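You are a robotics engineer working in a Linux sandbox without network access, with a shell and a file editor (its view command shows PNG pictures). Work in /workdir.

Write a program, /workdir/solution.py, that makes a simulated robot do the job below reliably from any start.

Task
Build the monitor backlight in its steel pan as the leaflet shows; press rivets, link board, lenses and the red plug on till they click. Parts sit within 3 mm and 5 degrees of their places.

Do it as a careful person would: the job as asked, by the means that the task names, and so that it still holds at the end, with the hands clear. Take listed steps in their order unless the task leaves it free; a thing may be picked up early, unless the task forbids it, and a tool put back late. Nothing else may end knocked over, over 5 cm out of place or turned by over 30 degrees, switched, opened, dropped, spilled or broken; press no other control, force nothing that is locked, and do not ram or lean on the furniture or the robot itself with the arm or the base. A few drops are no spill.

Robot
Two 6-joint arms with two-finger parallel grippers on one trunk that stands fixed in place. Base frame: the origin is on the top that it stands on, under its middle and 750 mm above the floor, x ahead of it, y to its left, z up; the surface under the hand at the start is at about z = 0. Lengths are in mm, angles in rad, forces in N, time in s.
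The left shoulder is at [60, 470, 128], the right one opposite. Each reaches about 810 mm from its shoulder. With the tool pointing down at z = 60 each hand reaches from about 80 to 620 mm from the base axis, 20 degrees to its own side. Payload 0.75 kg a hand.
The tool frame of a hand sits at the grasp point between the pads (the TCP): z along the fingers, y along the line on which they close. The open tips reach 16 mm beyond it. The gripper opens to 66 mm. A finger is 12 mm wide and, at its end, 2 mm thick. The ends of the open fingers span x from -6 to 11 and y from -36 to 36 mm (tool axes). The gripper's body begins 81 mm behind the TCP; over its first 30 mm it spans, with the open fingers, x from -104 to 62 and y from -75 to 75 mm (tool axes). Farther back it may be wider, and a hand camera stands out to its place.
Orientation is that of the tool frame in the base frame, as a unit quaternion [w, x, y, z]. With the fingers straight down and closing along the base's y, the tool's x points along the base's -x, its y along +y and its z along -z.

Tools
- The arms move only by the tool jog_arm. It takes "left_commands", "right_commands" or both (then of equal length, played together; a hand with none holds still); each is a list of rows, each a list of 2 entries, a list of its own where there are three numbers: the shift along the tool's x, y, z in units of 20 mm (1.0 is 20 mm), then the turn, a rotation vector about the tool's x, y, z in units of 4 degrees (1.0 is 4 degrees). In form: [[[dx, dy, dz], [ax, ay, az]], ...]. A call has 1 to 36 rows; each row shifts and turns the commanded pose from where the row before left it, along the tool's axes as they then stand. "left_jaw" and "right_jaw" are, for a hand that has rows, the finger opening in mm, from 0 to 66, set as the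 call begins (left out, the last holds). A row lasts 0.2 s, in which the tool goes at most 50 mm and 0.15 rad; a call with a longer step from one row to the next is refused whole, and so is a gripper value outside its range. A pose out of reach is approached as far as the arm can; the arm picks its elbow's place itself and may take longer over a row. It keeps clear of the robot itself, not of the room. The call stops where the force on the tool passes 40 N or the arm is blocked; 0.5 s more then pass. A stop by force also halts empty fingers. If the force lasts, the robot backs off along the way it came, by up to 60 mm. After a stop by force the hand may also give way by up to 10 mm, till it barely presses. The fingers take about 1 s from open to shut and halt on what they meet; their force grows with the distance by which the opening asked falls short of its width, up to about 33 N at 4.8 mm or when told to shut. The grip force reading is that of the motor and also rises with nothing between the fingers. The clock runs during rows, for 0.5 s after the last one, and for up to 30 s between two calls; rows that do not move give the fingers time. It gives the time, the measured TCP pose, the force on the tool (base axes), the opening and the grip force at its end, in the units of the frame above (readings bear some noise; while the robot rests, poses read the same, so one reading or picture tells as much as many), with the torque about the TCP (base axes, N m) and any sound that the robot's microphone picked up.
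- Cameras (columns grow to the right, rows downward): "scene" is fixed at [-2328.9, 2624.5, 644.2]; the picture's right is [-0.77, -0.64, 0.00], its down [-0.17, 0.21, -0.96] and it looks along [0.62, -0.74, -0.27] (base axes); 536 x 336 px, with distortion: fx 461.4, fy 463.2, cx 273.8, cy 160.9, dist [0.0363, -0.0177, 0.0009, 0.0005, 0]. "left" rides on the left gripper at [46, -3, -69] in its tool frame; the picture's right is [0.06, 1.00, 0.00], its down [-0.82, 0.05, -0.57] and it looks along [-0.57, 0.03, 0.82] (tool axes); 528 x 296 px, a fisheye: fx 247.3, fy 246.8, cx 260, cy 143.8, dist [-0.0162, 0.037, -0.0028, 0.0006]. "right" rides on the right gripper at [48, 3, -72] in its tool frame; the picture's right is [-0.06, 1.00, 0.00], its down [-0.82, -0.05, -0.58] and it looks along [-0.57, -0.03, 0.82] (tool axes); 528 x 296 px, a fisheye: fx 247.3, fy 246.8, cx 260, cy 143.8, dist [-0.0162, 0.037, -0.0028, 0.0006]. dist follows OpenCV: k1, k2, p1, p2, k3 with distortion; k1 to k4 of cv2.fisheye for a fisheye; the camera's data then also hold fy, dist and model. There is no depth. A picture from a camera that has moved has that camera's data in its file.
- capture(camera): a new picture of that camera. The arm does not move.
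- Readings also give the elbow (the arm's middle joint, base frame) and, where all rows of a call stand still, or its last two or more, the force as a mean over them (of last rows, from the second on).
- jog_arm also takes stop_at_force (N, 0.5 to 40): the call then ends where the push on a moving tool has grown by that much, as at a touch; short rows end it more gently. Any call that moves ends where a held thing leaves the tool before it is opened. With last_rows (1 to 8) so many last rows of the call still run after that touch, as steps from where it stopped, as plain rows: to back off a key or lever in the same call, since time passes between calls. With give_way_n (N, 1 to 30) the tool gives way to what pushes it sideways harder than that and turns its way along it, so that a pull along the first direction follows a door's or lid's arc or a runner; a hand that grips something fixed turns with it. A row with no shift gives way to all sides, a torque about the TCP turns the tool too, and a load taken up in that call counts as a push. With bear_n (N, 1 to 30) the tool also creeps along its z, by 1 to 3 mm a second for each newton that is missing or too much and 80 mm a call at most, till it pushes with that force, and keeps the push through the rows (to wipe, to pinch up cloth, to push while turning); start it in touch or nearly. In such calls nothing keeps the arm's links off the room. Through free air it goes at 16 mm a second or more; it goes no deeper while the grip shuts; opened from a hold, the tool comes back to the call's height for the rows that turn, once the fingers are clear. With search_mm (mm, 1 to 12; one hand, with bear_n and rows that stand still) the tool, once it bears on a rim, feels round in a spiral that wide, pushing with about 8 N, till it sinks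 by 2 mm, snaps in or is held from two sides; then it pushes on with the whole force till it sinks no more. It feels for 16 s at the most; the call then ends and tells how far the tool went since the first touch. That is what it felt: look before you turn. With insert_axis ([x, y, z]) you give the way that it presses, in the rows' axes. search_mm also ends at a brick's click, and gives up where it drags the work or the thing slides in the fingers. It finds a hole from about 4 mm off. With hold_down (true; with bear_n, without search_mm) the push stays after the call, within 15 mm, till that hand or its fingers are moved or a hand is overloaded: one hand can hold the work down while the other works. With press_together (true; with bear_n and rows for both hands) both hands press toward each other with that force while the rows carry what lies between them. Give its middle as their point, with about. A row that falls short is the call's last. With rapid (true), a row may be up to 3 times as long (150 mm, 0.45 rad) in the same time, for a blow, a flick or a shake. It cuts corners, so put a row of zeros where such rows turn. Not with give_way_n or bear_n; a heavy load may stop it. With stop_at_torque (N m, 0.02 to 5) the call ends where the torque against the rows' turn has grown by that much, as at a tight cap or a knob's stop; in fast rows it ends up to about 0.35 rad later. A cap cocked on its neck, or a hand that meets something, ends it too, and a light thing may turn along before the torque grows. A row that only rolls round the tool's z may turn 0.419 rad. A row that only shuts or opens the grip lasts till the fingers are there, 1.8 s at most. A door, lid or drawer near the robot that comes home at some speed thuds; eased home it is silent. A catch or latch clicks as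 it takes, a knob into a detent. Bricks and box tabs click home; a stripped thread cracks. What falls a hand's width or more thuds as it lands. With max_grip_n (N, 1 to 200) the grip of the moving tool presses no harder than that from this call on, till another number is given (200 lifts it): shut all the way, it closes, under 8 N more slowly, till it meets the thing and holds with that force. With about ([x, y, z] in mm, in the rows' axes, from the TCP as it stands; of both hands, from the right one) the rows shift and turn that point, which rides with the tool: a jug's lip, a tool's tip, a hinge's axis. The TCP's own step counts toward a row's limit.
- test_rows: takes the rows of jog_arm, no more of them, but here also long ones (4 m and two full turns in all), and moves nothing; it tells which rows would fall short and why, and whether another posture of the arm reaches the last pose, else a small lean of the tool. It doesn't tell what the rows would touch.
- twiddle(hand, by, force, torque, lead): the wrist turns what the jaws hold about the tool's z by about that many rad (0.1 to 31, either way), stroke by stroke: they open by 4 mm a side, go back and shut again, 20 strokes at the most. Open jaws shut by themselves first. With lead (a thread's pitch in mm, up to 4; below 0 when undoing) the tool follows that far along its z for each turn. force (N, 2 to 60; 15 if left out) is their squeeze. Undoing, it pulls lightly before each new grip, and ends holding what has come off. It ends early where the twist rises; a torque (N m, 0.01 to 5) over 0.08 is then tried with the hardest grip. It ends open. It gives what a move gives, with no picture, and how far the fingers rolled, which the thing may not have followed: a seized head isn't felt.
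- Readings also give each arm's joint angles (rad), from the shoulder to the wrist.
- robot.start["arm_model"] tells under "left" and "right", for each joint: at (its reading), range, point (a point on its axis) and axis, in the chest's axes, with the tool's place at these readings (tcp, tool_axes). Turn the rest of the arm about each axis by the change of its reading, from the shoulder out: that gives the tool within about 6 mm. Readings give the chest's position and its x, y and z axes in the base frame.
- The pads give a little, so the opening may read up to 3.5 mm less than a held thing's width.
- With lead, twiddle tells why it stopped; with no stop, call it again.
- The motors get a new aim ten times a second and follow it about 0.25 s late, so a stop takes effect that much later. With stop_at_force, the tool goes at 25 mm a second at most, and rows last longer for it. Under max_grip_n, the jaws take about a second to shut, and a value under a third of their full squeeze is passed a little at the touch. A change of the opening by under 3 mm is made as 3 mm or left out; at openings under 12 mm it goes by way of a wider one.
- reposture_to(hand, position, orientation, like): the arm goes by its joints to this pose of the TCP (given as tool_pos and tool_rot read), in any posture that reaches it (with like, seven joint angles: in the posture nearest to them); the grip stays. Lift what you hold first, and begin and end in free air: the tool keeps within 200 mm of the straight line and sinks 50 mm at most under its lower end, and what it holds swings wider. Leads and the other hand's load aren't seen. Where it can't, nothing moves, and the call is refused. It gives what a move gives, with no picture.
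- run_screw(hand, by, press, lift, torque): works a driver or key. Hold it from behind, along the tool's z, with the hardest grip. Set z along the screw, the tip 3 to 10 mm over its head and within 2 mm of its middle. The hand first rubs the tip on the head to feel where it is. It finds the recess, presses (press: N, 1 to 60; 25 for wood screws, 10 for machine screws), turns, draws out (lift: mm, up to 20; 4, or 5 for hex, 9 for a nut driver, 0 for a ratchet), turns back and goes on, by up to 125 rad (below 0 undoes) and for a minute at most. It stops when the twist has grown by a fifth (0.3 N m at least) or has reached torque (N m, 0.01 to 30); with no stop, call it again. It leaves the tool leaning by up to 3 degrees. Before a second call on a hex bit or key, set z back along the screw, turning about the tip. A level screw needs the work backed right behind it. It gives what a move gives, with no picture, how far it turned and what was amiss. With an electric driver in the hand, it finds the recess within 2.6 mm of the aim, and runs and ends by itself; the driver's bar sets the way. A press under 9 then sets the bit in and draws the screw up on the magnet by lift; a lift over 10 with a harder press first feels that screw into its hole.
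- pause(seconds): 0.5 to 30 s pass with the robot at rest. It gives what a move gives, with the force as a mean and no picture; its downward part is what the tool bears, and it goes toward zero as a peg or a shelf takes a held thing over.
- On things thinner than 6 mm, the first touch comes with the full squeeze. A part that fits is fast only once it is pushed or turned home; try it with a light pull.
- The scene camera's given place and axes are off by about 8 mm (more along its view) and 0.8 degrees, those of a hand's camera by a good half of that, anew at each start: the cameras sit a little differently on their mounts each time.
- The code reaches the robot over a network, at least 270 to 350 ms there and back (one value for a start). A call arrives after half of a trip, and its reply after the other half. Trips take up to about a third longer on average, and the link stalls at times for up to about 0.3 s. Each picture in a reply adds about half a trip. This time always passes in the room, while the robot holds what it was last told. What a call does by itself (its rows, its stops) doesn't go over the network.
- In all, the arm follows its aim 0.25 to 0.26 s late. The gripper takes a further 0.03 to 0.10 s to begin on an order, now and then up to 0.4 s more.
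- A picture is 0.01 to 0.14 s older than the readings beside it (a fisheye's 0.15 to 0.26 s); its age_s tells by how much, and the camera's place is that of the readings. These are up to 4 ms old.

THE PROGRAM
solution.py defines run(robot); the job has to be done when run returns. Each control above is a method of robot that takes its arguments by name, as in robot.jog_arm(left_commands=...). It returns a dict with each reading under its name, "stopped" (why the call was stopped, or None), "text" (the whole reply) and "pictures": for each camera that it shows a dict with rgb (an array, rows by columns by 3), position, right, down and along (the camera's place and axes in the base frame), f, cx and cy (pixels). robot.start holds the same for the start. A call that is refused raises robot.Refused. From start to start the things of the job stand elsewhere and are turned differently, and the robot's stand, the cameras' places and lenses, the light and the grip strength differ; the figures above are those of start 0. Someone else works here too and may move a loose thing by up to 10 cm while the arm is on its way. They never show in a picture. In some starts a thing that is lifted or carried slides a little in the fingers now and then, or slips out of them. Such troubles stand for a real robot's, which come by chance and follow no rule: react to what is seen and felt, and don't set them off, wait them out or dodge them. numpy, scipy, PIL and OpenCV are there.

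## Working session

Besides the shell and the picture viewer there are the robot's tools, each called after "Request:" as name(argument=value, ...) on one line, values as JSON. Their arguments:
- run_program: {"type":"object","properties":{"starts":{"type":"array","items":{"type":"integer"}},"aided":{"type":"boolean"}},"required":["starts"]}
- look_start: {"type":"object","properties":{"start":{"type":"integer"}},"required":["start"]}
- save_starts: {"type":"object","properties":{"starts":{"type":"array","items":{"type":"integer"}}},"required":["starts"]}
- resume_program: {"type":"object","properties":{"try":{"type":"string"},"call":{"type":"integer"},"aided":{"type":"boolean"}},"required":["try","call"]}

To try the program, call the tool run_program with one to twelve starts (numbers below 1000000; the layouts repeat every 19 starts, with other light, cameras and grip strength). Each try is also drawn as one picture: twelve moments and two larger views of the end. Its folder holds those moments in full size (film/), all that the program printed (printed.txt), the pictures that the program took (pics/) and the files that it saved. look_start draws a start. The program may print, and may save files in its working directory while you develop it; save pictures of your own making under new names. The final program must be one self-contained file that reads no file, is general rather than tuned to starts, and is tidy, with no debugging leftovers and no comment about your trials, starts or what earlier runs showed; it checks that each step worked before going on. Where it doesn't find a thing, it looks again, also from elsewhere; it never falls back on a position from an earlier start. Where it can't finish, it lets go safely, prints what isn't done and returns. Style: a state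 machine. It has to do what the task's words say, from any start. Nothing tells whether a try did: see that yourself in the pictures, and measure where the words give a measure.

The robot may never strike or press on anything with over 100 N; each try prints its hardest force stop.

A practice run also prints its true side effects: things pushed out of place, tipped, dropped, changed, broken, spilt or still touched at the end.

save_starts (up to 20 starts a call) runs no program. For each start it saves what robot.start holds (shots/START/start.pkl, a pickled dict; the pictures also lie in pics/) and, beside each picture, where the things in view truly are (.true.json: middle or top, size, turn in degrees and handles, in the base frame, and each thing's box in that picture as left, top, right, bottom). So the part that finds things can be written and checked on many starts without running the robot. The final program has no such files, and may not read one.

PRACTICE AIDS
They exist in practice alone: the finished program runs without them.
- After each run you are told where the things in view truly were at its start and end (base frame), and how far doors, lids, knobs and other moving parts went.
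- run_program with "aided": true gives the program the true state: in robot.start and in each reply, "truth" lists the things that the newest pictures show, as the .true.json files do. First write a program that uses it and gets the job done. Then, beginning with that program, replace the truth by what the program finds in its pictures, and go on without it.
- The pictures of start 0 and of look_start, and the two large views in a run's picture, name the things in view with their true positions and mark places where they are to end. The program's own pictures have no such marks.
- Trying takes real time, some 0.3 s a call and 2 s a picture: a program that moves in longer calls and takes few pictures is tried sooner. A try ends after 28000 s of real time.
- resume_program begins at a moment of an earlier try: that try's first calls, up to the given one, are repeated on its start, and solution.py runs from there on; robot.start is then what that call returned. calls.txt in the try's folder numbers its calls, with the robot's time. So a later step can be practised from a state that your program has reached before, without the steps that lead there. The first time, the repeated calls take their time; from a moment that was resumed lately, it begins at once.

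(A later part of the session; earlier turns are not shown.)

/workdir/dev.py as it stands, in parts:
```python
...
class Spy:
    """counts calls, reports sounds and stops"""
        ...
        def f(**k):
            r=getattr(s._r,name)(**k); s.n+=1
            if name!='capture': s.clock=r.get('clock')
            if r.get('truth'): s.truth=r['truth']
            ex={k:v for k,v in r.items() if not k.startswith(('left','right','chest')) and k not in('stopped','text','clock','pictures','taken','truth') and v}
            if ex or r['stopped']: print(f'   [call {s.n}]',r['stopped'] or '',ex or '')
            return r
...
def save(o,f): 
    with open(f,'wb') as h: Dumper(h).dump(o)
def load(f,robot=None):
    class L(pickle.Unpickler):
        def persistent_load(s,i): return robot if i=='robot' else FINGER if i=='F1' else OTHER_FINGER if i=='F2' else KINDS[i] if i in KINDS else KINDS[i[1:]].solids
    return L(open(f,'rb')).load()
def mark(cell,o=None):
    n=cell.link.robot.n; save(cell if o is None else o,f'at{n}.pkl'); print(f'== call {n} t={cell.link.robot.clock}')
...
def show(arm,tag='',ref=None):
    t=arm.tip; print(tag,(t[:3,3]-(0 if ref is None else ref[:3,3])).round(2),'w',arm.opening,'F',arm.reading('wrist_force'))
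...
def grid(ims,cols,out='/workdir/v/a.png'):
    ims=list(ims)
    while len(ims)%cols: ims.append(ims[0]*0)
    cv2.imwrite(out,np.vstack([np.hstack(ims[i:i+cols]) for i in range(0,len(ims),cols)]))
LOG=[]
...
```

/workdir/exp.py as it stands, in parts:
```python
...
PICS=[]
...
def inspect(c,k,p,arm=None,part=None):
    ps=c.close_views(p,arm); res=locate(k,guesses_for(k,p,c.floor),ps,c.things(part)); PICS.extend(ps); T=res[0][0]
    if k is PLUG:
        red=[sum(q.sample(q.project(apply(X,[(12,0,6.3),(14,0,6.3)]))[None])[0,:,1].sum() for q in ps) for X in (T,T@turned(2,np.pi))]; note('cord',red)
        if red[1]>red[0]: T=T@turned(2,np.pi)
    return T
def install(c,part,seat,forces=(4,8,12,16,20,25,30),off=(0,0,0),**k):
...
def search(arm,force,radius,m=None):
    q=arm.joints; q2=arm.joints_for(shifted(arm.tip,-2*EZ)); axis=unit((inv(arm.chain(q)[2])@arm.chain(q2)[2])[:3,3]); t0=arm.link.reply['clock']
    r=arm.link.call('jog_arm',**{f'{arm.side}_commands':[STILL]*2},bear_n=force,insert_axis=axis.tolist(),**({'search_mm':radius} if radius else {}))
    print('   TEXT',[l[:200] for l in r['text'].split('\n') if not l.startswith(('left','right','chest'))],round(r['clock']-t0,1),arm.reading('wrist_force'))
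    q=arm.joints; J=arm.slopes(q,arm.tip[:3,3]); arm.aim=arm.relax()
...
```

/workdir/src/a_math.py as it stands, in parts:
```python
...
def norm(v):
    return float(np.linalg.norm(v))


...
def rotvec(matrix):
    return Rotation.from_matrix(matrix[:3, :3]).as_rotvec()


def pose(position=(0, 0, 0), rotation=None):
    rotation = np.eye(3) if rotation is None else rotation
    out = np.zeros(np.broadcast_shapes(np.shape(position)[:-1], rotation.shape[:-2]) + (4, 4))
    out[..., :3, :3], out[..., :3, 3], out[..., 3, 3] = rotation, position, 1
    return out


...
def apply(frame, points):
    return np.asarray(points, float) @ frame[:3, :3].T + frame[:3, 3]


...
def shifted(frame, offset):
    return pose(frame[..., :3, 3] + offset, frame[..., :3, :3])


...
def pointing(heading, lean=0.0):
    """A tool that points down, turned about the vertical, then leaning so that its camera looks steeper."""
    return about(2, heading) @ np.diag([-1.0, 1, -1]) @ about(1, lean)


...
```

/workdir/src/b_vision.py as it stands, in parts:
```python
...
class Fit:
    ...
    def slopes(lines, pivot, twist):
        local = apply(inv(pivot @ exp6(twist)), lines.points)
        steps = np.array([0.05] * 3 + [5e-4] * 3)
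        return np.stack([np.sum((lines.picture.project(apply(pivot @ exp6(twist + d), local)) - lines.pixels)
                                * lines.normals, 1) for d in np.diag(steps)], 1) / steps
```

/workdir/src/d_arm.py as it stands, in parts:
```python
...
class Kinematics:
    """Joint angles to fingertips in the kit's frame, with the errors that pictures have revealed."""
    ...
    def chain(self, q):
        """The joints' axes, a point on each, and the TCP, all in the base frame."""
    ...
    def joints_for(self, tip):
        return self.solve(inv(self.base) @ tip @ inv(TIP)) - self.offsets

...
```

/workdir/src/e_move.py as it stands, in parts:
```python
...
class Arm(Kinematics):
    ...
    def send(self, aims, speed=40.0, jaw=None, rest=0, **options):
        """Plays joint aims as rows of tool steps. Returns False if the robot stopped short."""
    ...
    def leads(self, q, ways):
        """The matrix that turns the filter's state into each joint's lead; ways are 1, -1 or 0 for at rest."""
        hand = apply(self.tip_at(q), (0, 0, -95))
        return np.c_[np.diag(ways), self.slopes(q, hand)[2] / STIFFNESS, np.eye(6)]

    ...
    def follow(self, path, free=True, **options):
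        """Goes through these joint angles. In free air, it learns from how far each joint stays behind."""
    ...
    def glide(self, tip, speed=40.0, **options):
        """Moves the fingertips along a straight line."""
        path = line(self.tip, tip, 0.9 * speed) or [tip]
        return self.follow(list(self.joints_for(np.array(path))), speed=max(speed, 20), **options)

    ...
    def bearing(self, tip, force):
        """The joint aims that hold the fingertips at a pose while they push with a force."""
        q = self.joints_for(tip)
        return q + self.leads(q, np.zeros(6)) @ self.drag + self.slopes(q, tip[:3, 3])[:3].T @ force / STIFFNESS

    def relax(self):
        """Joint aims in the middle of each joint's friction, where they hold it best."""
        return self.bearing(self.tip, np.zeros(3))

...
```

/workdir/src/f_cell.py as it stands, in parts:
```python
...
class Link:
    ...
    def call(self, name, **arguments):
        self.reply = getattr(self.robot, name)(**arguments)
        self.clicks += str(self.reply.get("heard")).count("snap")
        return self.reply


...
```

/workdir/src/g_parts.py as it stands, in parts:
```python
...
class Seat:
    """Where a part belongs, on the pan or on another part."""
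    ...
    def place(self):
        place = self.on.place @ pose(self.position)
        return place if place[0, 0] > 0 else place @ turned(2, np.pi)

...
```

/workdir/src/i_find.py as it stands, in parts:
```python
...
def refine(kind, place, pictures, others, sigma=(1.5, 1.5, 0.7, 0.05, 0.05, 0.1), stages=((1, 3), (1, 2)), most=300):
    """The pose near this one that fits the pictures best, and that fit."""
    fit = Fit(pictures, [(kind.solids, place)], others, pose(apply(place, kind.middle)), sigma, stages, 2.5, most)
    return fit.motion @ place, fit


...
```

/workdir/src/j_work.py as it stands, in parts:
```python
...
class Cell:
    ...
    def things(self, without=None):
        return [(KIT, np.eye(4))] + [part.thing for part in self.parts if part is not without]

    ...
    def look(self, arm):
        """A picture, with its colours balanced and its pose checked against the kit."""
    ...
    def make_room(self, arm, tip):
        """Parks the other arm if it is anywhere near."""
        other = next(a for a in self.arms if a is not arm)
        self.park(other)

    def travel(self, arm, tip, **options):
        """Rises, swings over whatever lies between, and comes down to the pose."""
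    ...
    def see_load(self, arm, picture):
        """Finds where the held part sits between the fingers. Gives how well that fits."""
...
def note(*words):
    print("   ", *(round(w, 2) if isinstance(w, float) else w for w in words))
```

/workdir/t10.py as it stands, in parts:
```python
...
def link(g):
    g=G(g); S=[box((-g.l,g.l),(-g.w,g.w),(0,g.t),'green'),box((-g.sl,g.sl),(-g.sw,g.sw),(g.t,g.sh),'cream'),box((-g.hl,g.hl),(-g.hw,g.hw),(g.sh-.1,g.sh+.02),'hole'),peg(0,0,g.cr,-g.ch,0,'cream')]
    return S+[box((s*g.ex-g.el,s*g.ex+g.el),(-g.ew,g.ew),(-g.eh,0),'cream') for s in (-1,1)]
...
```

Request:
resume_program(try="018_start1", call=65, aided=true)

```text
start 1: the program ran to its end; ended at 271 s after 76 calls; force stops 0; side effects: none; picture: runs/021_start1/film.png
truly, at the start (base frame, mm): white light bar middle [328.0, 230.0, 19.0], turned 0.0 degrees; white light bar middle [328.0, 295.0, 19.0], turned 0.0 degrees; round lens middle [286.0, -125.0, 12.0], turned -83.0 degrees; round lens middle [429.0, -213.0, 12.0], turned 165.0 degrees; round lens middle [362.0, -284.0, 5.0], turned 62.0 degrees; black push rivet middle [407.0, -139.0, 13.0], turned -56.0 degrees; round lens middle [457.0, 119.0, 12.0], turned -137.0 degrees; round lens middle [456.0, -263.0, 12.0], turned 61.0 degrees; round lens middle [334.0, -244.0, 12.0], turned 25.0 degrees; black push rivet middle [312.0, -294.0, 6.0], turned -92.0 degrees; green link board middle [238.0, -180.0, 15.0], turned 0.0 degrees; red power plug middle [381.0, 187.0, 13.0], turned 153.0 degrees; steel backlight pan middle [328.0, 45.0, 17.0], turned -90.0 degrees; red power lead middle [427.0, 145.0, 16.0]; black kit board middle [328.0, 45.0, 8.0], turned -90.0 degrees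; leaflet middle [596.0, 45.0, 133.0], turned -90.0 degrees
truly, at the end (base frame, mm): white light bar middle [344.0, 48.0, 18.0], turned -105.0 degrees; white light bar middle [294.0, 46.0, 19.0], turned -90.0 degrees; round lens middle [286.0, -125.0, 12.0], turned -83.0 degrees; round lens middle [362.0, -284.0, 5.0], turned 62.0 degrees; black push rivet middle [311.0, -8.0, 16.0], turned 178.0 degrees; round lens middle [457.0, 119.0, 12.0], turned -137.0 degrees; round lens middle [334.0, -244.0, 12.0], turned 25.0 degrees; black push rivet middle [295.0, -42.0, 19.0], turned -21.0 degrees; green link board middle [238.0, -180.0, 15.0], turned 0.0 degrees; red power plug middle [381.0, 187.0, 13.0], turned -163.0 degrees; black kit board middle [328.0, 45.0, 8.0], turned -90.0 degrees; steel backlight pan middle [328.0, 46.0, 17.0], turned -90.0 degrees; yellow cloth middle [354.0, 472.0, 22.0], its own corners [[244.0, 441.0, 1.0], [367.0, 435.0, 1.0], [398.0, 553.0, 1.0], [325.0, 418.0, 22.0]], 18% lying open; red power lead middle [427.0, 145.0, 16.0]; leaflet middle [596.0, 45.0, 133.0], turned -90.0 degrees; spares box lid middle [311.0, 95.0, -218.0], turned to -0.0 degrees (shut 90.0, open 0.0)
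truly, parts that move: spares box lid turns from 90 (shut) to 0 (open) degrees: -0 at the start, -0 to -0 on the way, -0 at the end; spares box lid flap turns from 90 (shut) to 0 (open) degrees: 0 at the start, 0 to 0 on the way, 0 at the end
.71 0.19 0.68]
    put [-1.32  1.16 -0.58] [-0.  -0.   0.1] w 10.6
    after 0.63 [0.1  1.11 0.1 ] [0.12 0.11 0.6 ]
rivet right True 1.6 lean 39 -50 open 24.6 to [ 33.9  -87.98  18.02] [ 0.67  0.82  1.19  0.8   1.45 -2.04] 0.1
    pre 0.66 [ 0.39 -0.28 -0.06] at [-0.38  0.89  2.7 ] [-0.41  0.7   0.37] grip 10.2 11.6 [ 0.73 -0.5  -0.36]
    load 0.79 81 [-0.32  0.09  0.86] [-0.18 -0.68  0.69] w 10.2 kit 0.8
    pan 0.8 500 [ 0.19 -0.07  0.15] [0.21 0.01 0.24]
    on 0.92 463 [-0.19  0.43  0.06]
    hover [1.21 0.46 0.56] [-0.66  0.11  0.79]
    touch [1.49 0.88 7.61] [ 0.2 -0.3 -0.1] w 10.2
== call 112 t=196.2
   [call 113]  {'the right tool went since the first touch': [4.9, -1.6, -2.9]}
   TEXT ['clock: 214.2', 'the right tool went since the first touch: [4.9, -1.6, -2.9]'] 18.0 [3.8, -1.4, 9.6]
    search [8.59 0.82 3.6 ] [ 2.4 -2.2 -3.7] w 10.2
opened [ 18.97 -79.66  19.87] w 20.5 F [-0.6, -0.3, 6.6]
up [ -7.47 -74.49  26.01] w 20.1 F [1.2, 1.5, -3.1]
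anchored [ 18.54 -81.7   47.11] w 20.1 F [0.7, -0.8, -3.1]
    after 0.06 [-0.11 -0.13 -0.41] [-0.12  0.05  0.01]
rivet right True 2.43 lean 40 -50 open 17.6 to [-33.91 -87.96  18.2 ] [ 1.39  0.82  1.2  -0.86  1.59  2.12] 0.0
    pre 0.78 [ 0.01 -0.07 -0.13] at [-0.08 -1.34 -0.38] [-0.15  0.4   0.18] grip 10.6 11.6 [0.27 0.18 0.75]
    load 0.62 87 [ 0.14  0.17 -0.06] [ 0.01 -3.89 -0.16] w 10.6 kit 0.71
    pan 0.65 500 [-0.23  0.28  0.09] [0.04 0.26 0.32]
    on 0.92 274 [-0.13  0.06  0.03]
    hover [ 0.41 -2.21 -3.44] [ 0.3  -0.42 -0.14]
    touch [ 0.58 -0.24  5.57] [-0.2 -0.3 -0.3] w 10.6
== call 135 t=256.5
   [call 136] stopped in row 2 (right hand): it sank and bears again, or is held from two sides; the commanded pose is now the measured one {'the right tool went since the first touch': [-0.5, -0.6, -3.7], 'heard': 'snap', 'stopped in row 2 (right hand)': 'it sank and bears again, or is held from two sides; the commanded pose is now the measured one'}
   TEXT ['clock: 265.3', 'the right tool went since the first touch: [-0.5, -0.6, -3.7]', 'heard: snap', 'stopped in row 2 (right hand): it sank and bears again, or is held from two sides; the commanded pose is now the measured one'] 8.8 [0.2, -2.2, 0.0]
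    search [ 2.31 -0.28 -0.41] [ 1.8 -1.9  0.2] w 10.6
opened [-32.09 -88.63  23.94] w 20.5 F [-0.9, -4.3, -0.4]
up [-31.73 -88.96  52.75] w 20.5 F [-0.7, -0.1, -2.3]
anchored [-31.64 -87.76  56.15] w 20.5 F [0.5, -1.6, -3.5]
    after 0.92 [ 1.14 -0.33 -0.5 ] [ 0.28 -0.15 -0.17]
== call 141 t=270.6
```

```bash
cd /workdir; sed -n '1p;47,49p;112,114p' runs/021_start1/calls.txt
cat > solution.py <<'E'
import sys,os; sys.path.insert(0,'/workdir')
from exp import *
def run(robot):
    robot=Spy(robot,112); c,m,tip=load('/workdir/runs/021_start1/at112.pkl',robot); c.link.reply=robot.start; a=m.arm
    tip=m.target@inv(a.load[1]); off=np.zeros(3); R=[]
    for k in range(36):
        want=np.r_[np.array([0,0]) if k<12 else 0.7*np.array([1,-1])*(1 if k<24 else -1),0]
        t=shifted(tip,want+off); now=a.tip
        path=[shifted(now,(tip[2,3]+11-now[2,3])*EZ)]+[shifted(t,h*EZ) for h in (11,9,7.5,6,4.5)]
        a.follow(list(a.joints_for(np.array(path))),free=False,speed=20)
        e=(a.tip@a.load[1])[:3,3]-m.target[:3,3]; off[:2]+=0.4*(want-e)[:2]; R.append(e); print(k,e,off[:2])
        if k%12==11:
            a.glide(shifted(tip,14*EZ),free=False,rest=1); p=c.look(a); PICS.append(p); h=a.load; f=c.see_load(a,p); a.load=h; note('load',f.support,f.twist[:3],f.twist[3:]/DEG)
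            bar=c.parts[1]; T,f=refine(BAR,bar.place,[p],c.things(bar)); note('bar',apply(T,(0,-88,3))-m.target[:3,3])
    save(PICS,'pics.pkl'); save(LOG,'log.pkl'); print(robot.clock,tip[:3,0])
E
```

```text
1 2.3 s jog_arm
47 90.1 s capture
48 91.7 s jog_arm
49 92.8 s jog_arm
112 196.2 s jog_arm
113 214.2 s jog_arm
114 215.8 s jog_arm
```

Request:
resume_program(try="021_start1", call=112, aided=true)

```text
start 1: the program ran to its end; ended at 286 s after 42 calls; force stops 0; side effects: bl rivet0 is still touched; picture: runs/022_start1/film.png
truly, at the start (base frame, mm): white light bar middle [328.0, 230.0, 19.0], turned 0.0 degrees; white light bar middle [328.0, 295.0, 19.0], turned 0.0 degrees; round lens middle [286.0, -125.0, 12.0], turned -83.0 degrees; round lens middle [429.0, -213.0, 12.0], turned 165.0 degrees; round lens middle [362.0, -284.0, 5.0], turned 62.0 degrees; black push rivet middle [407.0, -139.0, 13.0], turned -56.0 degrees; round lens middle [457.0, 119.0, 12.0], turned -137.0 degrees; round lens middle [456.0, -263.0, 12.0], turned 61.0 degrees; round lens middle [334.0, -244.0, 12.0], turned 25.0 degrees; black push rivet middle [312.0, -294.0, 6.0], turned -92.0 degrees; green link board middle [238.0, -180.0, 15.0], turned 0.0 degrees; red power plug middle [381.0, 187.0, 13.0], turned 153.0 degrees; steel backlight pan middle [328.0, 45.0, 17.0], turned -90.0 degrees; red power lead middle [427.0, 145.0, 16.0]; black kit board middle [328.0, 45.0, 8.0], turned -90.0 degrees; leaflet middle [596.0, 45.0, 133.0], turned -90.0 degrees
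truly, at the end (base frame, mm): white light bar middle [361.0, 46.0, 19.0], turned -91.0 degrees; white light bar middle [293.0, 46.0, 19.0], turned -90.0 degrees; round lens middle [286.0, -125.0, 12.0], turned -83.0 degrees; round lens middle [362.0, -284.0, 5.0], turned 62.0 degrees; black push rivet middle [368.0, -44.0, 35.0], turned -84.0 degrees; round lens middle [457.0, 119.0, 12.0], turned -137.0 degrees; round lens middle [334.0, -244.0, 12.0], turned 25.0 degrees; black push rivet middle [312.0, -294.0, 6.0], turned -92.0 degrees; green link board middle [238.0, -180.0, 15.0], turned 0.0 degrees; red power plug middle [381.0, 187.0, 13.0], turned 153.0 degrees; steel backlight pan middle [328.0, 45.0, 17.0], turned -90.0 degrees; black kit board middle [328.0, 45.0, 8.0], turned -90.0 degrees; yellow cloth middle [354.0, 472.0, 22.0], its own corners [[244.0, 441.0, 1.0], [367.0, 435.0, 1.0], [398.0, 553.0, 1.0], [325.0, 418.0, 22.0]], 18% lying open; red power lead middle [427.0, 145.0, 16.0]; leaflet middle [596.0, 45.0, 133.0], turned -90.0 degrees; spares box lid middle [311.0, 95.0, -218.0], turned to -0.0 degrees (shut 90.0, open 0.0)
truly, parts that move: spares box lid turns from 90 (shut) to 0 (open) degrees: -0 at the start, -0 to -0 on the way, -0 at the end
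0 [-0.68 -0.59  6.35] [0.27 0.23]
1 [ 0.9  -0.42  6.45] [-0.09  0.4 ]
2 [ 0.72 -0.82  6.45] [-0.37  0.73]
3 [-0.48 -1.53  6.23] [-0.18  1.35]
4 [-0.31 -0.28  6.2 ] [-0.06  1.46]
5 [-0.1  -0.69  6.26] [-0.02  1.73]
6 [ 0.32 -0.21  6.1 ] [-0.14  1.82]
7 [-0.69  0.76  6.5 ] [0.13 1.52]
8 [0.35 1.06 6.19] [-0.01  1.09]
9 [0.89 0.77 6.2 ] [-0.36  0.78]
10 [0.57 0.29 6.69] [-0.59  0.67]
11 [ 0.28 -0.05  6.35] [-0.7   0.68]
    load 0.71 [-0.13 -0.06  0.35] [-0.14 -0.06  0.71]
    bar [-0.53  0.33 -0.  ]
12 [0.3  0.13 6.48] [-0.55  0.35]
13 [-0.82 -1.07  6.45] [0.06 0.5 ]
14 [ 0.37 -0.5   6.5 ] [0.19 0.43]
15 [2.27 0.17 7.02] [-0.44  0.08]
16 [ 1.97 -0.15  6.29] [-0.94 -0.14]
17 [ 0.94 -0.8   6.38] [-1.04 -0.1 ]
18 [ 0.08 -1.88  6.27] [-0.79  0.37]
19 [ 1.33 -1.45  6.26] [-1.05  0.67]
20 [ 2.57 -0.52  6.57] [-1.79  0.59]
21 [ 2.06 -0.7   6.61] [-2.34  0.6 ]
22 [ 2.47 -0.66  6.48] [-3.04  0.58]
23 [ 2.08 -1.35  6.43] [-3.6   0.84]
    load 0.73 [-0.39  0.01  0.91] [-0.12 -0.08  0.49]
    bar [-1.28  0.36  0.07]
24 [ 1.62 -0.44  6.32] [-4.52  1.29]
25 [0.64 0.72 6.19] [-5.06  1.29]
26 [-1.12  0.35  6.45] [-4.89  1.42]
27 [0.61 1.52 6.93] [-5.42  1.09]
28 [-1.93  0.49  6.15] [-4.92  1.18]
29 [-1.53  0.58  6.17] [-4.59  1.23]
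30 [-1.3   0.36  6.35] [-4.35  1.37]
31 [-0.16  0.05  6.44] [-4.57  1.63]
32 [0.43 0.83 6.5 ] [-5.02  1.57]
33 [-0.18  0.46  6.4 ] [-5.23  1.67]
34 [0.28 0.61 6.69] [-5.62  1.7 ]
35 [-1.4   1.15  6.41] [-5.34  1.52]
    load 0.82 [-0.25 -0.04  0.54] [-0.09  0.2   0.43]
    bar [-2.15  0.14  0.19]
285.0 [ 0.48 -0.44 -0.76]
```

```bash
cd /workdir; grep -A9 -m2 "^rivet.*True" runs/015_start0/printed.txt | grep -E "rivet|touch|F=|snap|load" | cut -c1-110; cat > t18.py <<'E'
from dev import *
f=lambda v:''.join(f'{x:5.0f}' for x in v); g=lambda v:''.join(f'{x:5.1f}' for x in v)
L=load('runs/022_start1/log.pkl')
for i,e in enumerate(L):
    if i%3==0:
        K=Kinematics(e['side']); J=K.slopes(e['q'],K.chain(e['q'])[2][:3,3]); t=-J.T@np.r_[e['F'],np.array(e['M'])*1000]/STIFFNESS*1e3
        A,B=K.chain(e['aim'])[2],K.chain(e['q'])[2]
        print(f'{i:2d}','a-q',f((e['aim']-e['q'])*1e3),'|read',f(t),'|tcp',g(A[:3,3]-B[:3,3]),f(rotvec(A@inv(B))*1e3),len(e['aims']))
E
python3 t18.py
```

```text
rivet right True 0.2 lean 0 0 open 24.6 to [ 34.  -88.   16.8] [0.61 0.23 1.96 0.04 0.96 0.01] [ 0.8   0.67  1
 load 0.94 82 [-0.19  0.12 -0.48] [ 0.27 -4.81  0.25] w 10.6 kit 0.82
  F=3 [0.53 0.45 5.15] [-0.17 -0.02 -0.27] F [-4.5, -3.0, 0.2] w 10.6
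  F=6 [0.63 0.45 4.85] [-0.17 -0.02 -0.27] F [-2.0, -2.7, 3.4] w 10.6
rivet right True 1.65 lean 41 -50 open 24.6 to [-34.  -88.   16.8] [ 1.08  0.48  1.8  -0.79  1.09 -1.12] [ 1.1
 load 0.59 81 [-0.75 -0.19  0.07] [ 0.06 -2.2  -0.03] w 10.2 kit 0.65
  F=3 [1.55 0.15 4.74] [ 0.31 -0.15 -0.4 ] F [-1.4, -6.0, 0.6] w 10.2
  F=6 [0.87 0.12 4.4 ] [ 0.31  0.08 -0.49] F [-1.9, -4.9, 3.1] w 10.2
 0 a-q    -0  -11    2    5   -5   -6 |read     1    5   -0   -1   -8   -7 |tcp   1.0  1.5  5.2    13   -9   -2 7
 3 a-q     3  -11    2    7   -9   -9 |read    -2    8    2   -8  -10   -7 |tcp   0.1  3.3  5.3    18  -14    1 7
 6 a-q     4  -10   -1    4   -5   -7 |read     3    5    0   -1  -10   -7 |tcp  -0.2  3.0  5.5    15  -14    5 7
 9 a-q     2  -12    5    3   -2  -10 |read     5    8    7  -13    3   -5 |tcp  -0.6  1.1  5.1    13  -10    6 7
12 a-q    -0  -40   -1    4   -0   -1 |read    15   -3    3    4   15    5 |tcp   2.7  2.6 20.8    29  -31   -1 2
15 a-q     0  -13    6    6   -8  -10 |read   -16    2   -6    2  -19    2 |tcp   0.4  1.5  5.1    15  -12   -0 7
18 a-q     2  -16   13    4   -8  -11 |read    -2    6    2   -7   -4   -3 |tcp  -1.1  0.8  4.9    13  -11    2 7
21 a-q     4  -11    6    7    2  -10 |read    -2    7    3  -10   -6   -4 |tcp  -2.6  1.7  5.0    13   -3    9 7
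24 a-q     8  -23   25    6  -17  -19 |read    17    9    6   -8    0  -10 |tcp  -4.5  2.4  5.1    18  -16    8 7
27 a-q    10  -23   26    6  -14  -17 |read    18    8    7   -7    2  -10 |tcp  -5.8  2.5  5.4    15  -12   10 7
30 a-q     8  -20   18    6  -11  -12 |read    -1    3    0   -2   -6   -4 |tcp  -4.1  2.6  5.3    14  -11    6 7
33 a-q     9  -19   20    9  -13  -10 |read    -2    3    1   -2   -4    2 |tcp  -4.9  3.4  5.0    14   -8    4 7
36 a-q    11  -24   29    9  -18  -17 |read     2    4    3   -5    0   -4 |tcp  -6.3  3.1  4.8    17  -12    7 7
```

```bash
cd /workdir; cat >> dev.py <<'E'
def start_number(): return int(os.getcwd().split('start')[-1].split('_')[0])
def origin():
    import lay
    return np.array([t['centre'] for t in lay.things(start_number()%19) if 'pan' in t['name']][0],float)*[1,1,0]
def true_of(c,part,near=None):
    """(true middle - believed middle, true tilt, true yaw) from the newest picture's truth"""
    word={'link board':'link'}.get(part.kind.name,part.kind.name); near=part.middle if near is None else near
    T=[t for t in c.link.robot.truth or [] if word in t['name'] and 'centre' in t]
    if not T: return None
    t=min(T,key=lambda t:norm(t['centre']-origin()-near)); return t['centre']-origin()-near,t.get('tilt'),t.get('yaw')
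E
cat > solution.py <<'E'
import sys,os; sys.path.insert(0,'/workdir')
from exp import *
def run(robot):
    robot=Spy(robot,112); c,m,tip=load('/workdir/runs/021_start1/at112.pkl',robot); c.link.reply=robot.start; a=m.arm
    tip=m.target@inv(a.load[1]); R=[]; rng=np.random.default_rng(0)
    for k in range(10):
        a.glide(shifted(tip,np.r_[rng.normal(size=2)*3,14+k*.7]),rest=1); p=c.look(a); PICS.append(p)
        T=p.frame@inv(a.camera)@a.load[1]; r=true_of(c,m.part,apply(T,RIVET.middle)); R.append(r[0]); print(r,T[:3,2])
    print(np.mean(R,0),RIVET.middle,a.load[1][:3,3],[t for t in robot.truth if 'rivet' in t['name']]); save(PICS,'pics.pkl')
E
```

```text
(no output)
```

Request:
resume_program(try="021_start1", call=112, aided=true)

```text
start 1: the program ran to its end; ended at 218 s after 20 calls; force stops 0; side effects: bl rivet0 is still touched; picture: runs/023_start1/film.png
truly, at the start (base frame, mm): white light bar middle [328.0, 230.0, 19.0], turned 0.0 degrees; white light bar middle [328.0, 295.0, 19.0], turned 0.0 degrees; round lens middle [286.0, -125.0, 12.0], turned -83.0 degrees; round lens middle [429.0, -213.0, 12.0], turned 165.0 degrees; round lens middle [362.0, -284.0, 5.0], turned 62.0 degrees; black push rivet middle [407.0, -139.0, 13.0], turned -56.0 degrees; round lens middle [457.0, 119.0, 12.0], turned -137.0 degrees; round lens middle [456.0, -263.0, 12.0], turned 61.0 degrees; round lens middle [334.0, -244.0, 12.0], turned 25.0 degrees; black push rivet middle [312.0, -294.0, 6.0], turned -92.0 degrees; green link board middle [238.0, -180.0, 15.0], turned 0.0 degrees; red power plug middle [381.0, 187.0, 13.0], turned 153.0 degrees; steel backlight pan middle [328.0, 45.0, 17.0], turned -90.0 degrees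; red power lead middle [427.0, 145.0, 16.0]; black kit board middle [328.0, 45.0, 8.0], turned -90.0 degrees; leaflet middle [596.0, 45.0, 133.0], turned -90.0 degrees
truly, at the end (base frame, mm): white light bar middle [362.0, 45.0, 19.0], turned -90.0 degrees; white light bar middle [293.0, 46.0, 19.0], turned -90.0 degrees; round lens middle [286.0, -125.0, 12.0], turned -83.0 degrees; black push rivet middle [364.0, -41.0, 40.0], turned -84.0 degrees; round lens middle [457.0, 119.0, 12.0], turned -137.0 degrees; green link board middle [238.0, -180.0, 15.0], turned 0.0 degrees; red power plug middle [381.0, 187.0, 13.0], turned 153.0 degrees; steel backlight pan middle [328.0, 45.0, 17.0], turned -90.0 degrees; black kit board middle [328.0, 45.0, 8.0], turned -90.0 degrees; yellow cloth middle [354.0, 472.0, 22.0], its own corners [[244.0, 441.0, 1.0], [367.0, 435.0, 1.0], [398.0, 553.0, 1.0], [325.0, 418.0, 22.0]], 18% lying open; red power lead middle [427.0, 145.0, 16.0]; leaflet middle [596.0, 45.0, 133.0], turned -90.0 degrees; spares box lid middle [311.0, 95.0, -218.0], turned to -0.0 degrees (shut 90.0, open 0.0); spares box lid flap middle [227.0, 95.0, -218.0], turned to 0.0 degrees (shut 90.0, open 0.0); coils carton middle [258.0, 484.0, -194.0], turned -91.0 degrees; spares box right lid wing middle [308.0, 209.0, -218.0], turned to 0.0 degrees (shut 90.0, open 0.0)
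truly, parts that move: spares box lid turns from 90 (shut) to 0 (open) degrees: -0 at the start, -0 to -0 on the way, -0 at the end; spares box lid flap turns from 90 (shut) to 0 (open) degrees: 0 at the start, 0 to 0 on the way, 0 at the end; spares box right lid wing turns from 90 (shut) to 0 (open) degrees: 0 at the start, 0 to 0 on the way, 0 at the end
(array([ 1.37, -1.37,  0.42]), 3, -83.0) [ 0. -0.  1.]
(array([ 1.43, -1.15,  0.34]), 3, -83.0) [-0.  0.  1.]
(array([ 1.46, -1.14,  0.63]), 3, -84.0) [0. 0. 1.]
(array([ 1.91, -1.73,  0.49]), 3, -83.0) [-0.01 -0.01  1.  ]
(array([ 1.95, -1.67,  0.48]), 3, -83.0) [0. 0. 1.]
(array([ 1.65, -1.14,  0.2 ]), 3, -84.0) [ 0. -0.  1.]
(array([ 1.62, -1.7 ,  0.42]), 3, -83.0) [ 0. -0.  1.]
(array([ 1.4 , -1.96,  0.62]), 3, -84.0) [ 0. -0.  1.]
(array([ 1.38, -1.51,  0.53]), 3, -84.0) [-0. -0.  1.]
(array([ 1.49, -1.64,  0.51]), 3, -84.0) [ 0. -0.  1.]
[ 1.57 -1.5   0.46] [0. 0. 1.] [4.8  0.17 3.45] [{'name': 'black push rivet', 'centre': [364.0, -41.0, 40.0], 'size': [12.0, 12.0, 16.0], 'yaw': -84.0, 'tilt': 3, 'foot_top_z': [32.0, 48.0]}]
```

```bash
cd /workdir
cat > solution.py <<'E'
import sys,os; sys.path.insert(0,'/workdir')
from exp import *
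def goto(a,q):
    tcp=a.chain(q)[2]; x,y,z,w=Rotation.from_matrix(tcp[:3,:3]).as_quat()
    a.link.call("reposture_to",hand=a.side,position=tcp[:3,3].tolist(),orientation=[w,x,y,z]); a.aim=q
def run(robot):
    robot=Spy(robot,112); c,m,tip=load('/workdir/runs/021_start1/at112.pkl',robot); c.link.reply=robot.start; a=m.arm
    tip=shifted(tip,25*EZ); q0=a.joints_for(tip); q1=a.joints_for(shifted(tip,(3,0,6))); w=np.sign(q0-q1)
    lo=q0+a.leads(q0,w)@a.drag; hi=q1+a.leads(q0,-w)@a.drag
    for mode in ('rr','rj','rJ','jj'):
        R=[]; t0=a.link.reply['clock']
        for k in range(9):
            goto(a,hi) if mode[0]=='r' else a.send([hi])
            goto(a,lo) if mode[1]=='r' else a.send([lo],speed=40 if mode[1]=='j' else 4)
            R.append(np.r_[a.tip[:3,3]-tip[:3,3],(a.joints-q0)*1e3])
        print(mode,'mean',np.mean(R[1:],0).round(1),'std',np.std(R[1:],0),round((a.link.reply['clock']-t0)/9,1))
    goto(a,hi); goto(a,lo); print(a.link.reply['text'][:0],a.tip[:3,3]-tip[:3,3])
E
```

```text
(no output)
```

Request:
resume_program(try="021_start1", call=112, aided=true)

```text
start 1: the program ran to its end; ended at 282 s after 74 calls; force stops 0; side effects: bl rivet0 is still touched; picture: runs/024_start1/film.png
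truly, at the start (base frame, mm): white light bar middle [328.0, 230.0, 19.0], turned 0.0 degrees; white light bar middle [328.0, 295.0, 19.0], turned 0.0 degrees; round lens middle [286.0, -125.0, 12.0], turned -83.0 degrees; round lens middle [429.0, -213.0, 12.0], turned 165.0 degrees; round lens middle [362.0, -284.0, 5.0], turned 62.0 degrees; black push rivet middle [407.0, -139.0, 13.0], turned -56.0 degrees; round lens middle [457.0, 119.0, 12.0], turned -137.0 degrees; round lens middle [456.0, -263.0, 12.0], turned 61.0 degrees; round lens middle [334.0, -244.0, 12.0], turned 25.0 degrees; black push rivet middle [312.0, -294.0, 6.0], turned -92.0 degrees; green link board middle [238.0, -180.0, 15.0], turned 0.0 degrees; red power plug middle [381.0, 187.0, 13.0], turned 153.0 degrees; steel backlight pan middle [328.0, 45.0, 17.0], turned -90.0 degrees; red power lead middle [427.0, 145.0, 16.0]; black kit board middle [328.0, 45.0, 8.0], turned -90.0 degrees; leaflet middle [596.0, 45.0, 133.0], turned -90.0 degrees
truly, at the end (base frame, mm): white light bar middle [362.0, 45.0, 19.0], turned -90.0 degrees; white light bar middle [293.0, 46.0, 19.0], turned -90.0 degrees; round lens middle [286.0, -125.0, 12.0], turned -83.0 degrees; black push rivet middle [365.0, -45.0, 47.0], turned -84.0 degrees; round lens middle [457.0, 119.0, 12.0], turned -137.0 degrees; green link board middle [238.0, -180.0, 15.0], turned 0.0 degrees; red power plug middle [381.0, 187.0, 13.0], turned 153.0 degrees; steel backlight pan middle [328.0, 45.0, 17.0], turned -90.0 degrees; black kit board middle [328.0, 45.0, 8.0], turned -90.0 degrees; yellow cloth middle [354.0, 472.0, 22.0], its own corners [[244.0, 441.0, 1.0], [367.0, 435.0, 1.0], [398.0, 553.0, 1.0],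 [325.0, 418.0, 22.0]], 18% lying open; red power lead middle [427.0, 145.0, 16.0]; leaflet middle [596.0, 45.0, 133.0], turned -90.0 degrees; spares box lid middle [311.0, 95.0, -218.0], turned to -0.0 degrees (shut 90.0, open 0.0); spares box lid flap middle [227.0, 95.0, -218.0], turned to 0.0 degrees (shut 90.0, open 0.0); coils carton middle [258.0, 484.0, -194.0], turned -91.0 degrees; spares box right lid wing middle [308.0, 209.0, -218.0], turned to 0.0 degrees (shut 90.0, open 0.0)
truly, parts that move: spares box lid turns from 90 (shut) to 0 (open) degrees: -0 at the start, -0 to -0 on the way, -0 at the end; spares box lid flap turns from 90 (shut) to 0 (open) degrees: 0 at the start, 0 to 0 on the way, 0 at the end; spares box right lid wing turns from 90 (shut) to 0 (open) degrees: 0 at the start, 0 to 0 on the way, 0 at the end
rr mean [ 0.6 -1.7  0.6 -2.8 -3.1  2.8 -2.4  2.1 -2.8] std [0.44 0.38 1.75 0.54 1.23 5.29 1.88 3.83 2.65] 2.3
rj mean [ 0.4 -1.6  0.8 -2.  -4.2  3.3 -3.5  1.3 -2.2] std [0.56 0.49 0.98 0.5  0.85 4.16 1.99 2.04 2.01] 2.3
rJ mean [ 0.1 -1.9  0.2 -2.6 -3.3  4.9 -2.4  1.5 -3.2] std [0.36 0.44 0.53 1.16 1.1  2.7  1.68 2.16 2.64] 2.5
jj mean [-0.3 -2.2 -0.1 -2.2 -5.7  9.9 -2.8 -1.4 -3.8] std [0.58 0.86 1.19 0.86 1.72 5.65 2.41 2.28 2.45] 2.3
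 [ 0.83 -1.41  2.66]
```

```bash
cd /workdir
cat >> exp.py <<'E'
def goto(a,q):
    tcp=a.chain(q)[2]; x,y,z,w=Rotation.from_matrix(tcp[:3,:3]).as_quat()
    a.link.call("reposture_to",hand=a.side,position=tcp[:3,3].tolist(),orientation=[w,x,y,z]); a.aim=q
def poke(c,a,point,heading,forces,jaw=0):
    tip=pose(point,pointing(heading)); c.make_room(a,tip); c.travel(a,shifted(tip,8*EZ),jaw=jaw); a.glide(shifted(tip,-1*EZ),speed=4,free=False); show(a,'touch',tip); n=c.link.clicks; t=a.tip
    for F in forces:
        a.send([a.bearing(t,-F*EZ)],speed=10); show(a,f'F={F}',tip)
        if c.link.clicks>n: break
    a.send([a.relax()],speed=10); a.glide(shifted(tip,30*EZ),free=False); goto(a,a.aim)
E
cat > solution.py <<'E'
import sys,os; sys.path.insert(0,'/workdir')
from exp import *
def run(robot):
    robot=Spy(robot,170); c=load('/workdir/runs/018_start1/at170.pkl',robot); c.link.reply=robot.start; L,R=c.arms
    link=[p for p in c.parts if p.kind is LINK][0]; bars=c.parts[1:3]
    poke(c,L,apply(link.place,(0,0,9.8)),0,(10,20,26,32,38),8); PICS.append(c.look(L)); print(true_of(c,link))
    lenses=[p for p in c.parts if p.kind is LENS]
    for r,bar,off in ((lenses[0],bars[0],(0,0,0)),(lenses[3],bars[1],(1,0,0))):
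        r.place=inspect(c,LENS,r.middle,None,r); install(c,r,Seat(LENS,bar,(0,46,3)),(3,6,10,14,18,24),off); print(true_of(c,r))
    mark(c); save(PICS,'pics.pkl')
E
```

```text
(no output)
```

Request:
resume_program(try="018_start1", call=170, aided=true)

```text
start 1: the program ran to its end; ended at 397 s after 66 calls; force stops 0; side effects: none; picture: runs/025_start1/film.png
truly, at the start (base frame, mm): white light bar middle [328.0, 230.0, 19.0], turned 0.0 degrees; white light bar middle [328.0, 295.0, 19.0], turned 0.0 degrees; round lens middle [286.0, -125.0, 12.0], turned -83.0 degrees; round lens middle [429.0, -213.0, 12.0], turned 165.0 degrees; round lens middle [362.0, -284.0, 5.0], turned 62.0 degrees; black push rivet middle [407.0, -139.0, 13.0], turned -56.0 degrees; round lens middle [457.0, 119.0, 12.0], turned -137.0 degrees; round lens middle [456.0, -263.0, 12.0], turned 61.0 degrees; round lens middle [334.0, -244.0, 12.0], turned 25.0 degrees; black push rivet middle [312.0, -294.0, 6.0], turned -92.0 degrees; green link board middle [238.0, -180.0, 15.0], turned 0.0 degrees; red power plug middle [381.0, 187.0, 13.0], turned 153.0 degrees; steel backlight pan middle [328.0, 45.0, 17.0], turned -90.0 degrees; red power lead middle [427.0, 145.0, 16.0]; black kit board middle [328.0, 45.0, 8.0], turned -90.0 degrees; leaflet middle [596.0, 45.0, 133.0], turned -90.0 degrees
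truly, at the end (base frame, mm): white light bar middle [362.0, 46.0, 19.0], turned -90.0 degrees; white light bar middle [296.0, 46.0, 19.0], turned -89.0 degrees; round lens middle [362.0, 92.0, 23.0], turned -33.0 degrees; round lens middle [429.0, -213.0, 12.0], turned 165.0 degrees; round lens middle [362.0, -284.0, 5.0], turned 62.0 degrees; black push rivet middle [362.0, -33.0, 24.0], turned 28.0 degrees; round lens middle [295.0, 92.0, 23.0], turned -160.0 degrees; round lens middle [456.0, -263.0, 12.0], turned 61.0 degrees; round lens middle [334.0, -244.0, 12.0], turned 25.0 degrees; black push rivet middle [335.0, -38.0, 16.0], turned -1.0 degrees; green link board middle [328.0, 138.0, 27.0], turned 90.0 degrees; red power plug middle [381.0, 187.0, 13.0], turned -164.0 degrees; steel backlight pan middle [328.0, 46.0, 17.0], turned -90.0 degrees; black kit board middle [328.0, 45.0, 8.0], turned -90.0 degrees; red power lead middle [426.0, 145.0, 16.0]; spares box lid middle [311.0, 95.0, -218.0], turned to -0.0 degrees (shut 90.0, open 0.0)
truly, parts that move: spares box lid turns from 90 (shut) to 0 (open) degrees: -0 at the start, -0 to -0 on the way, -0 at the end; spares box lid flap turns from 90 (shut) to 0 (open) degrees: 0 at the start, 0 to 0 on the way, 0 at the end
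touch [-1.91 -0.01  1.04] w 7.9 F [-2.8, 2.0, 11.1]
F=10 [-2.01 -0.01  0.94] w 7.9 F [-0.5, -1.5, 10.6]
   [call 174]  {'heard': 'snap'}
F=20 [-2.12 -0.11 -0.16] w 7.9 F [0.0, -2.0, 19.6]
(array([ 0.05, -0.11,  0.25]), 0, 90.0)
lens left True 0.79 lean -27 -30 open 29.8 to [34.16 46.54 18.39] [ 1.04  0.36  1.83 -0.59  0.65  1.24] 0.1
    pre 0.92 [-0.09  0.06  0.14] at [0.94 1.44 0.91] [ 1.89  0.99 -0.65] grip 15.8 16.8 [ 0.05 -1.96 -0.11]
    load 0.75 79 [-0.21  0.04  0.07] [ 0.17 -4.41 -0.51] w 15.8 kit 0.85
    pan 0.86 500 [-0.02  0.17 -0.05] [-0.09  0.26  0.28]
    on 0.91 343 [-0.09 -0.53  0.04]
    hover [ 0.57 -0.33 -0.9 ] [ 0.11 -0.85  0.26]
    touch [ 0.52 -0.64  1.35] [-0.  -0.3 -0.3] w 15.8
    F=3 [ 0.17 -0.38  1.35] [ 0.1 -0.  -0.1] w 15.8
    F=6 [ 0.02 -0.39  1.33] [-0.   0.1 -0.1] w 15.8
    F=10 [-0.04 -0.32  1.21] [-0.1  0.2 -0. ] w 15.8
    F=14 [-0.18 -0.2   0.8 ] [-0.1  0.4  0.1] w 15.8
   [call 206]  {'heard': 'snap'}
    F=18 [-0.02 -0.3  -0.31] [-0.2  0.5  0.2] w 15.8
    after 0.87 [-0.62  0.14  1.1 ] [-0.53 -1.13  0.18]
(array([-0.05, -0.18, -0.37]), 0, -33.0)
lens left True 0.22 lean -3 0 open 29.8 to [-34.11  46.19  18.31] [ 1.01  0.43  1.62  0.04  1.08 -0.08] 0.1
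    pre 0.84 [-0.08  0.07 -0.05] at [0.35 0.53 0.91] [ 0.37 -0.55  0.15] grip 15.8 16.8 [-0.31 -0.14  0.49]
    load 0.41 71 [-0.21  0.15 -0.18] [0.07 0.45 0.03] w 15.8 kit 0.81
    pan 0.88 500 [ 0.02 -0.07  0.01] [-0.07  0.19  0.28]
    on 0.71 124 [-0.01  0.64 -0.02]
    hover [-0.5   1.36 -2.23] [-0.48  0.54 -0.57]
    touch [ 1.83 -0.07  0.94] [-0.2  0.  -0. ] w 15.8
    F=3 [1.63 0.23 0.84] [-0.2  0.  -0. ] w 15.8
    F=6 [1.57 0.35 0.86] [-0.1 -0.1 -0.1] w 15.8
    F=10 [1.08 0.61 0.78] [ 0.1 -0.  -0.1] w 15.8
    F=14 [1.1  0.58 0.28] [-0.  -0.1 -0.1] w 15.8
   [call 232]  {'heard': 'snap'}
    F=18 [ 1.31  0.35 -0.63] [-0.1 -0.2  0. ] w 15.8
    after 0.74 [ 1.07 -0.08  0.59] [-0.25 -0.33 -0.01]
(array([ 1.09,  0.24, -0.29]), 0, -160.0)
== call 236 t=396.1
```

```bash
cd /workdir; head -32 runs/025_start1/printed.txt | cut -c1-130
```

```text
touch [-1.91 -0.01  1.04] w 7.9 F [-2.8, 2.0, 11.1]
F=10 [-2.01 -0.01  0.94] w 7.9 F [-0.5, -1.5, 10.6]
   [call 174]  {'heard': 'snap'}
F=20 [-2.12 -0.11 -0.16] w 7.9 F [0.0, -2.0, 19.6]
(array([ 0.05, -0.11,  0.25]), 0, 90.0)
lens left True 0.79 lean -27 -30 open 29.8 to [34.16 46.54 18.39] [ 1.04  0.36  1.83 -0.59  0.65  1.24] 0.1
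    pre 0.92 [-0.09  0.06  0.14] at [0.94 1.44 0.91] [ 1.89  0.99 -0.65] grip 15.8 16.8 [ 0.05 -1.96 -0.11]
    load 0.75 79 [-0.21  0.04  0.07] [ 0.17 -4.41 -0.51] w 15.8 kit 0.85
    pan 0.86 500 [-0.02  0.17 -0.05] [-0.09  0.26  0.28]
    on 0.91 343 [-0.09 -0.53  0.04]
    hover [ 0.57 -0.33 -0.9 ] [ 0.11 -0.85  0.26]
    touch [ 0.52 -0.64  1.35] [-0.  -0.3 -0.3] w 15.8
    F=3 [ 0.17 -0.38  1.35] [ 0.1 -0.  -0.1] w 15.8
    F=6 [ 0.02 -0.39  1.33] [-0.   0.1 -0.1] w 15.8
    F=10 [-0.04 -0.32  1.21] [-0.1  0.2 -0. ] w 15.8
    F=14 [-0.18 -0.2   0.8 ] [-0.1  0.4  0.1] w 15.8
   [call 206]  {'heard': 'snap'}
    F=18 [-0.02 -0.3  -0.31] [-0.2  0.5  0.2] w 15.8
    after 0.87 [-0.62  0.14  1.1 ] [-0.53 -1.13  0.18]
(array([-0.05, -0.18, -0.37]), 0, -33.0)
lens left True 0.22 lean -3 0 open 29.8 to [-34.11  46.19  18.31] [ 1.01  0.43  1.62  0.04  1.08 -0.08] 0.1
    pre 0.84 [-0.08  0.07 -0.05] at [0.35 0.53 0.91] [ 0.37 -0.55  0.15] grip 15.8 16.8 [-0.31 -0.14  0.49]
    load 0.41 71 [-0.21  0.15 -0.18] [0.07 0.45 0.03] w 15.8 kit 0.81
    pan 0.88 500 [ 0.02 -0.07  0.01] [-0.07  0.19  0.28]
    on 0.71 124 [-0.01  0.64 -0.02]
    hover [-0.5   1.36 -2.23] [-0.48  0.54 -0.57]
    touch [ 1.83 -0.07  0.94] [-0.2  0.  -0. ] w 15.8
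    F=3 [1.63 0.23 0.84] [-0.2  0.  -0. ] w 15.8
    F=6 [1.57 0.35 0.86] [-0.1 -0.1 -0.1] w 15.8
    F=10 [1.08 0.61 0.78] [ 0.1 -0.  -0.1] w 15.8
    F=14 [1.1  0.58 0.28] [-0.  -0.1 -0.1] w 15.8
   [call 232]  {'heard': 'snap'}
```

```bash
cd /workdir
cat > solution.py <<'E'
import sys,os; sys.path.insert(0,'/workdir')
from exp import *
def run(robot):
    robot=Spy(robot,236); c=load('/workdir/runs/025_start1/at236.pkl',robot); c.link.reply=robot.start; L,R=c.arms
    link=[p for p in c.parts if p.kind is LINK][0]; r=[p for p in c.parts if p.kind is PLUG][0]
    r.place=inspect(c,PLUG,r.middle,None,r); print(r.place[:3],true_of(c,r))
    install(c,r,Seat(PLUG,link,(0,0,9.8)),(3,8,14,20,26,32),spots=[(x,y) for x in (-40,0,40,105) for y in (150,175)]+[(105,y) for y in (50,90,125)]); print(true_of(c,r))
    mark(c); save(PICS,'pics.pkl')
    grid([np.clip(p.rgb[...,::-1],0,255).astype(np.uint8) for p in PICS],3)
E
```

```text
(no output)
```

Request:
resume_program(try="025_start1", call=236, aided=true)

```text
start 1: the program ran to its end; ended at 437 s after 23 calls; force stops 0; side effects: none; picture: runs/026_start1/film.png
truly, at the start (base frame, mm): white light bar middle [328.0, 230.0, 19.0], turned 0.0 degrees; white light bar middle [328.0, 295.0, 19.0], turned 0.0 degrees; round lens middle [286.0, -125.0, 12.0], turned -83.0 degrees; round lens middle [429.0, -213.0, 12.0], turned 165.0 degrees; round lens middle [362.0, -284.0, 5.0], turned 62.0 degrees; black push rivet middle [407.0, -139.0, 13.0], turned -56.0 degrees; round lens middle [457.0, 119.0, 12.0], turned -137.0 degrees; round lens middle [456.0, -263.0, 12.0], turned 61.0 degrees; round lens middle [334.0, -244.0, 12.0], turned 25.0 degrees; black push rivet middle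 [312.0, -294.0, 6.0], turned -92.0 degrees; green link board middle [238.0, -180.0, 15.0], turned 0.0 degrees; red power plug middle [381.0, 187.0, 13.0], turned 153.0 degrees; steel backlight pan middle [328.0, 45.0, 17.0], turned -90.0 degrees; red power lead middle [427.0, 145.0, 16.0]; black kit board middle [328.0, 45.0, 8.0], turned -90.0 degrees; leaflet middle [596.0, 45.0, 133.0], turned -90.0 degrees
truly, at the end (base frame, mm): white light bar middle [362.0, 46.0, 19.0], turned -90.0 degrees; white light bar middle [296.0, 46.0, 19.0], turned -89.0 degrees; round lens middle [362.0, 92.0, 23.0], turned -33.0 degrees; round lens middle [429.0, -213.0, 12.0], turned 165.0 degrees; round lens middle [362.0, -284.0, 5.0], turned 62.0 degrees; black push rivet middle [362.0, -33.0, 24.0], turned 28.0 degrees; round lens middle [295.0, 92.0, 23.0], turned -160.0 degrees; round lens middle [456.0, -263.0, 12.0], turned 61.0 degrees; round lens middle [334.0, -244.0, 12.0], turned 25.0 degrees; black push rivet middle [335.0, -38.0, 16.0], turned -1.0 degrees; green link board middle [328.0, 138.0, 27.0], turned 90.0 degrees; red power plug middle [328.0, 138.0, 38.0], turned -89.0 degrees; red power lead middle [395.0, 138.0, 39.0]; steel backlight pan middle [328.0, 46.0, 17.0], turned -90.0 degrees; black kit board middle [328.0, 45.0, 8.0], turned -90.0 degrees; leaflet middle [596.0, 45.0, 133.0], turned -90.0 degrees
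truly, parts that move: spares box lid turns from 90 (shut) to 0 (open) degrees: -0 at the start, -0 to -0 on the way, -0 at the end; spares box right lid wing turns from 90 (shut) to 0 (open) degrees: 0 at the start, 0 to 0 on the way, 0 at the end; spares box lid flap turns from 90 (shut) to 0 (open) degrees: 0 at the start, 0 to 0 on the way, 0 at the end
    cord [np.float32(23.54556), np.float32(117.35348)]
[[  0.87   0.02   0.5   51.58]
 [ -0.5    0.01   0.87 138.72]
 [  0.01  -1.     0.01  13.53]] (array([-0.05,  0.73, -0.58]), 90, -164.0)
plug left True 2.03 lean -49 40 open 30.8 to [-0.07 92.19 35.09] [ 1.05  0.8   1.07 -0.3   1.88 -0.52] 0.0
    pre 0.87 [-0.05 -0.1  -0.19] at [-0.57 -1.09  0.59] [ 0.28  0.29 -0.14] grip 16.8 17.8 [-0.67  0.06  0.28]
    load 0.79 87 [ 0.17 -0.09 -0.13] [ 0.07 -2.58  0.91] w 16.8 kit 0.82
    pan 0.87 390 [ 0.01  0.05 -0.08] [-0.02  0.25  0.19]
    on 0.94 154 [-0.07 -0.03 -0.03]
    hover [0.4  2.49 0.23] [ 0.45 -0.32 -0.28]
    touch [ 0.13 -0.33  5.94] [ 0.2 -0.4 -0.2] w 16.8
    F=3 [ 0.13 -0.33  5.64] [ 0.2 -0.4 -0.2] w 16.8
    F=8 [ 0.11 -0.56  5.4 ] [ 0.1 -0.3 -0.2] w 16.8
    F=14 [-0.22 -0.64  3.77] [ 0.1 -0.  -0. ] w 16.8
   [call 255]  {'heard': 'snap'}
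    F=20 [-0.22 -0.55 -0.1 ] [-0.   0.3  0.1] w 16.8
    after 0.86 [-0.19 -0.11  0.31] [-0.67  0.31  0.43]
(array([0.13, 0.79, 0.06]), 1, -89.0)
== call 259 t=436.1
```

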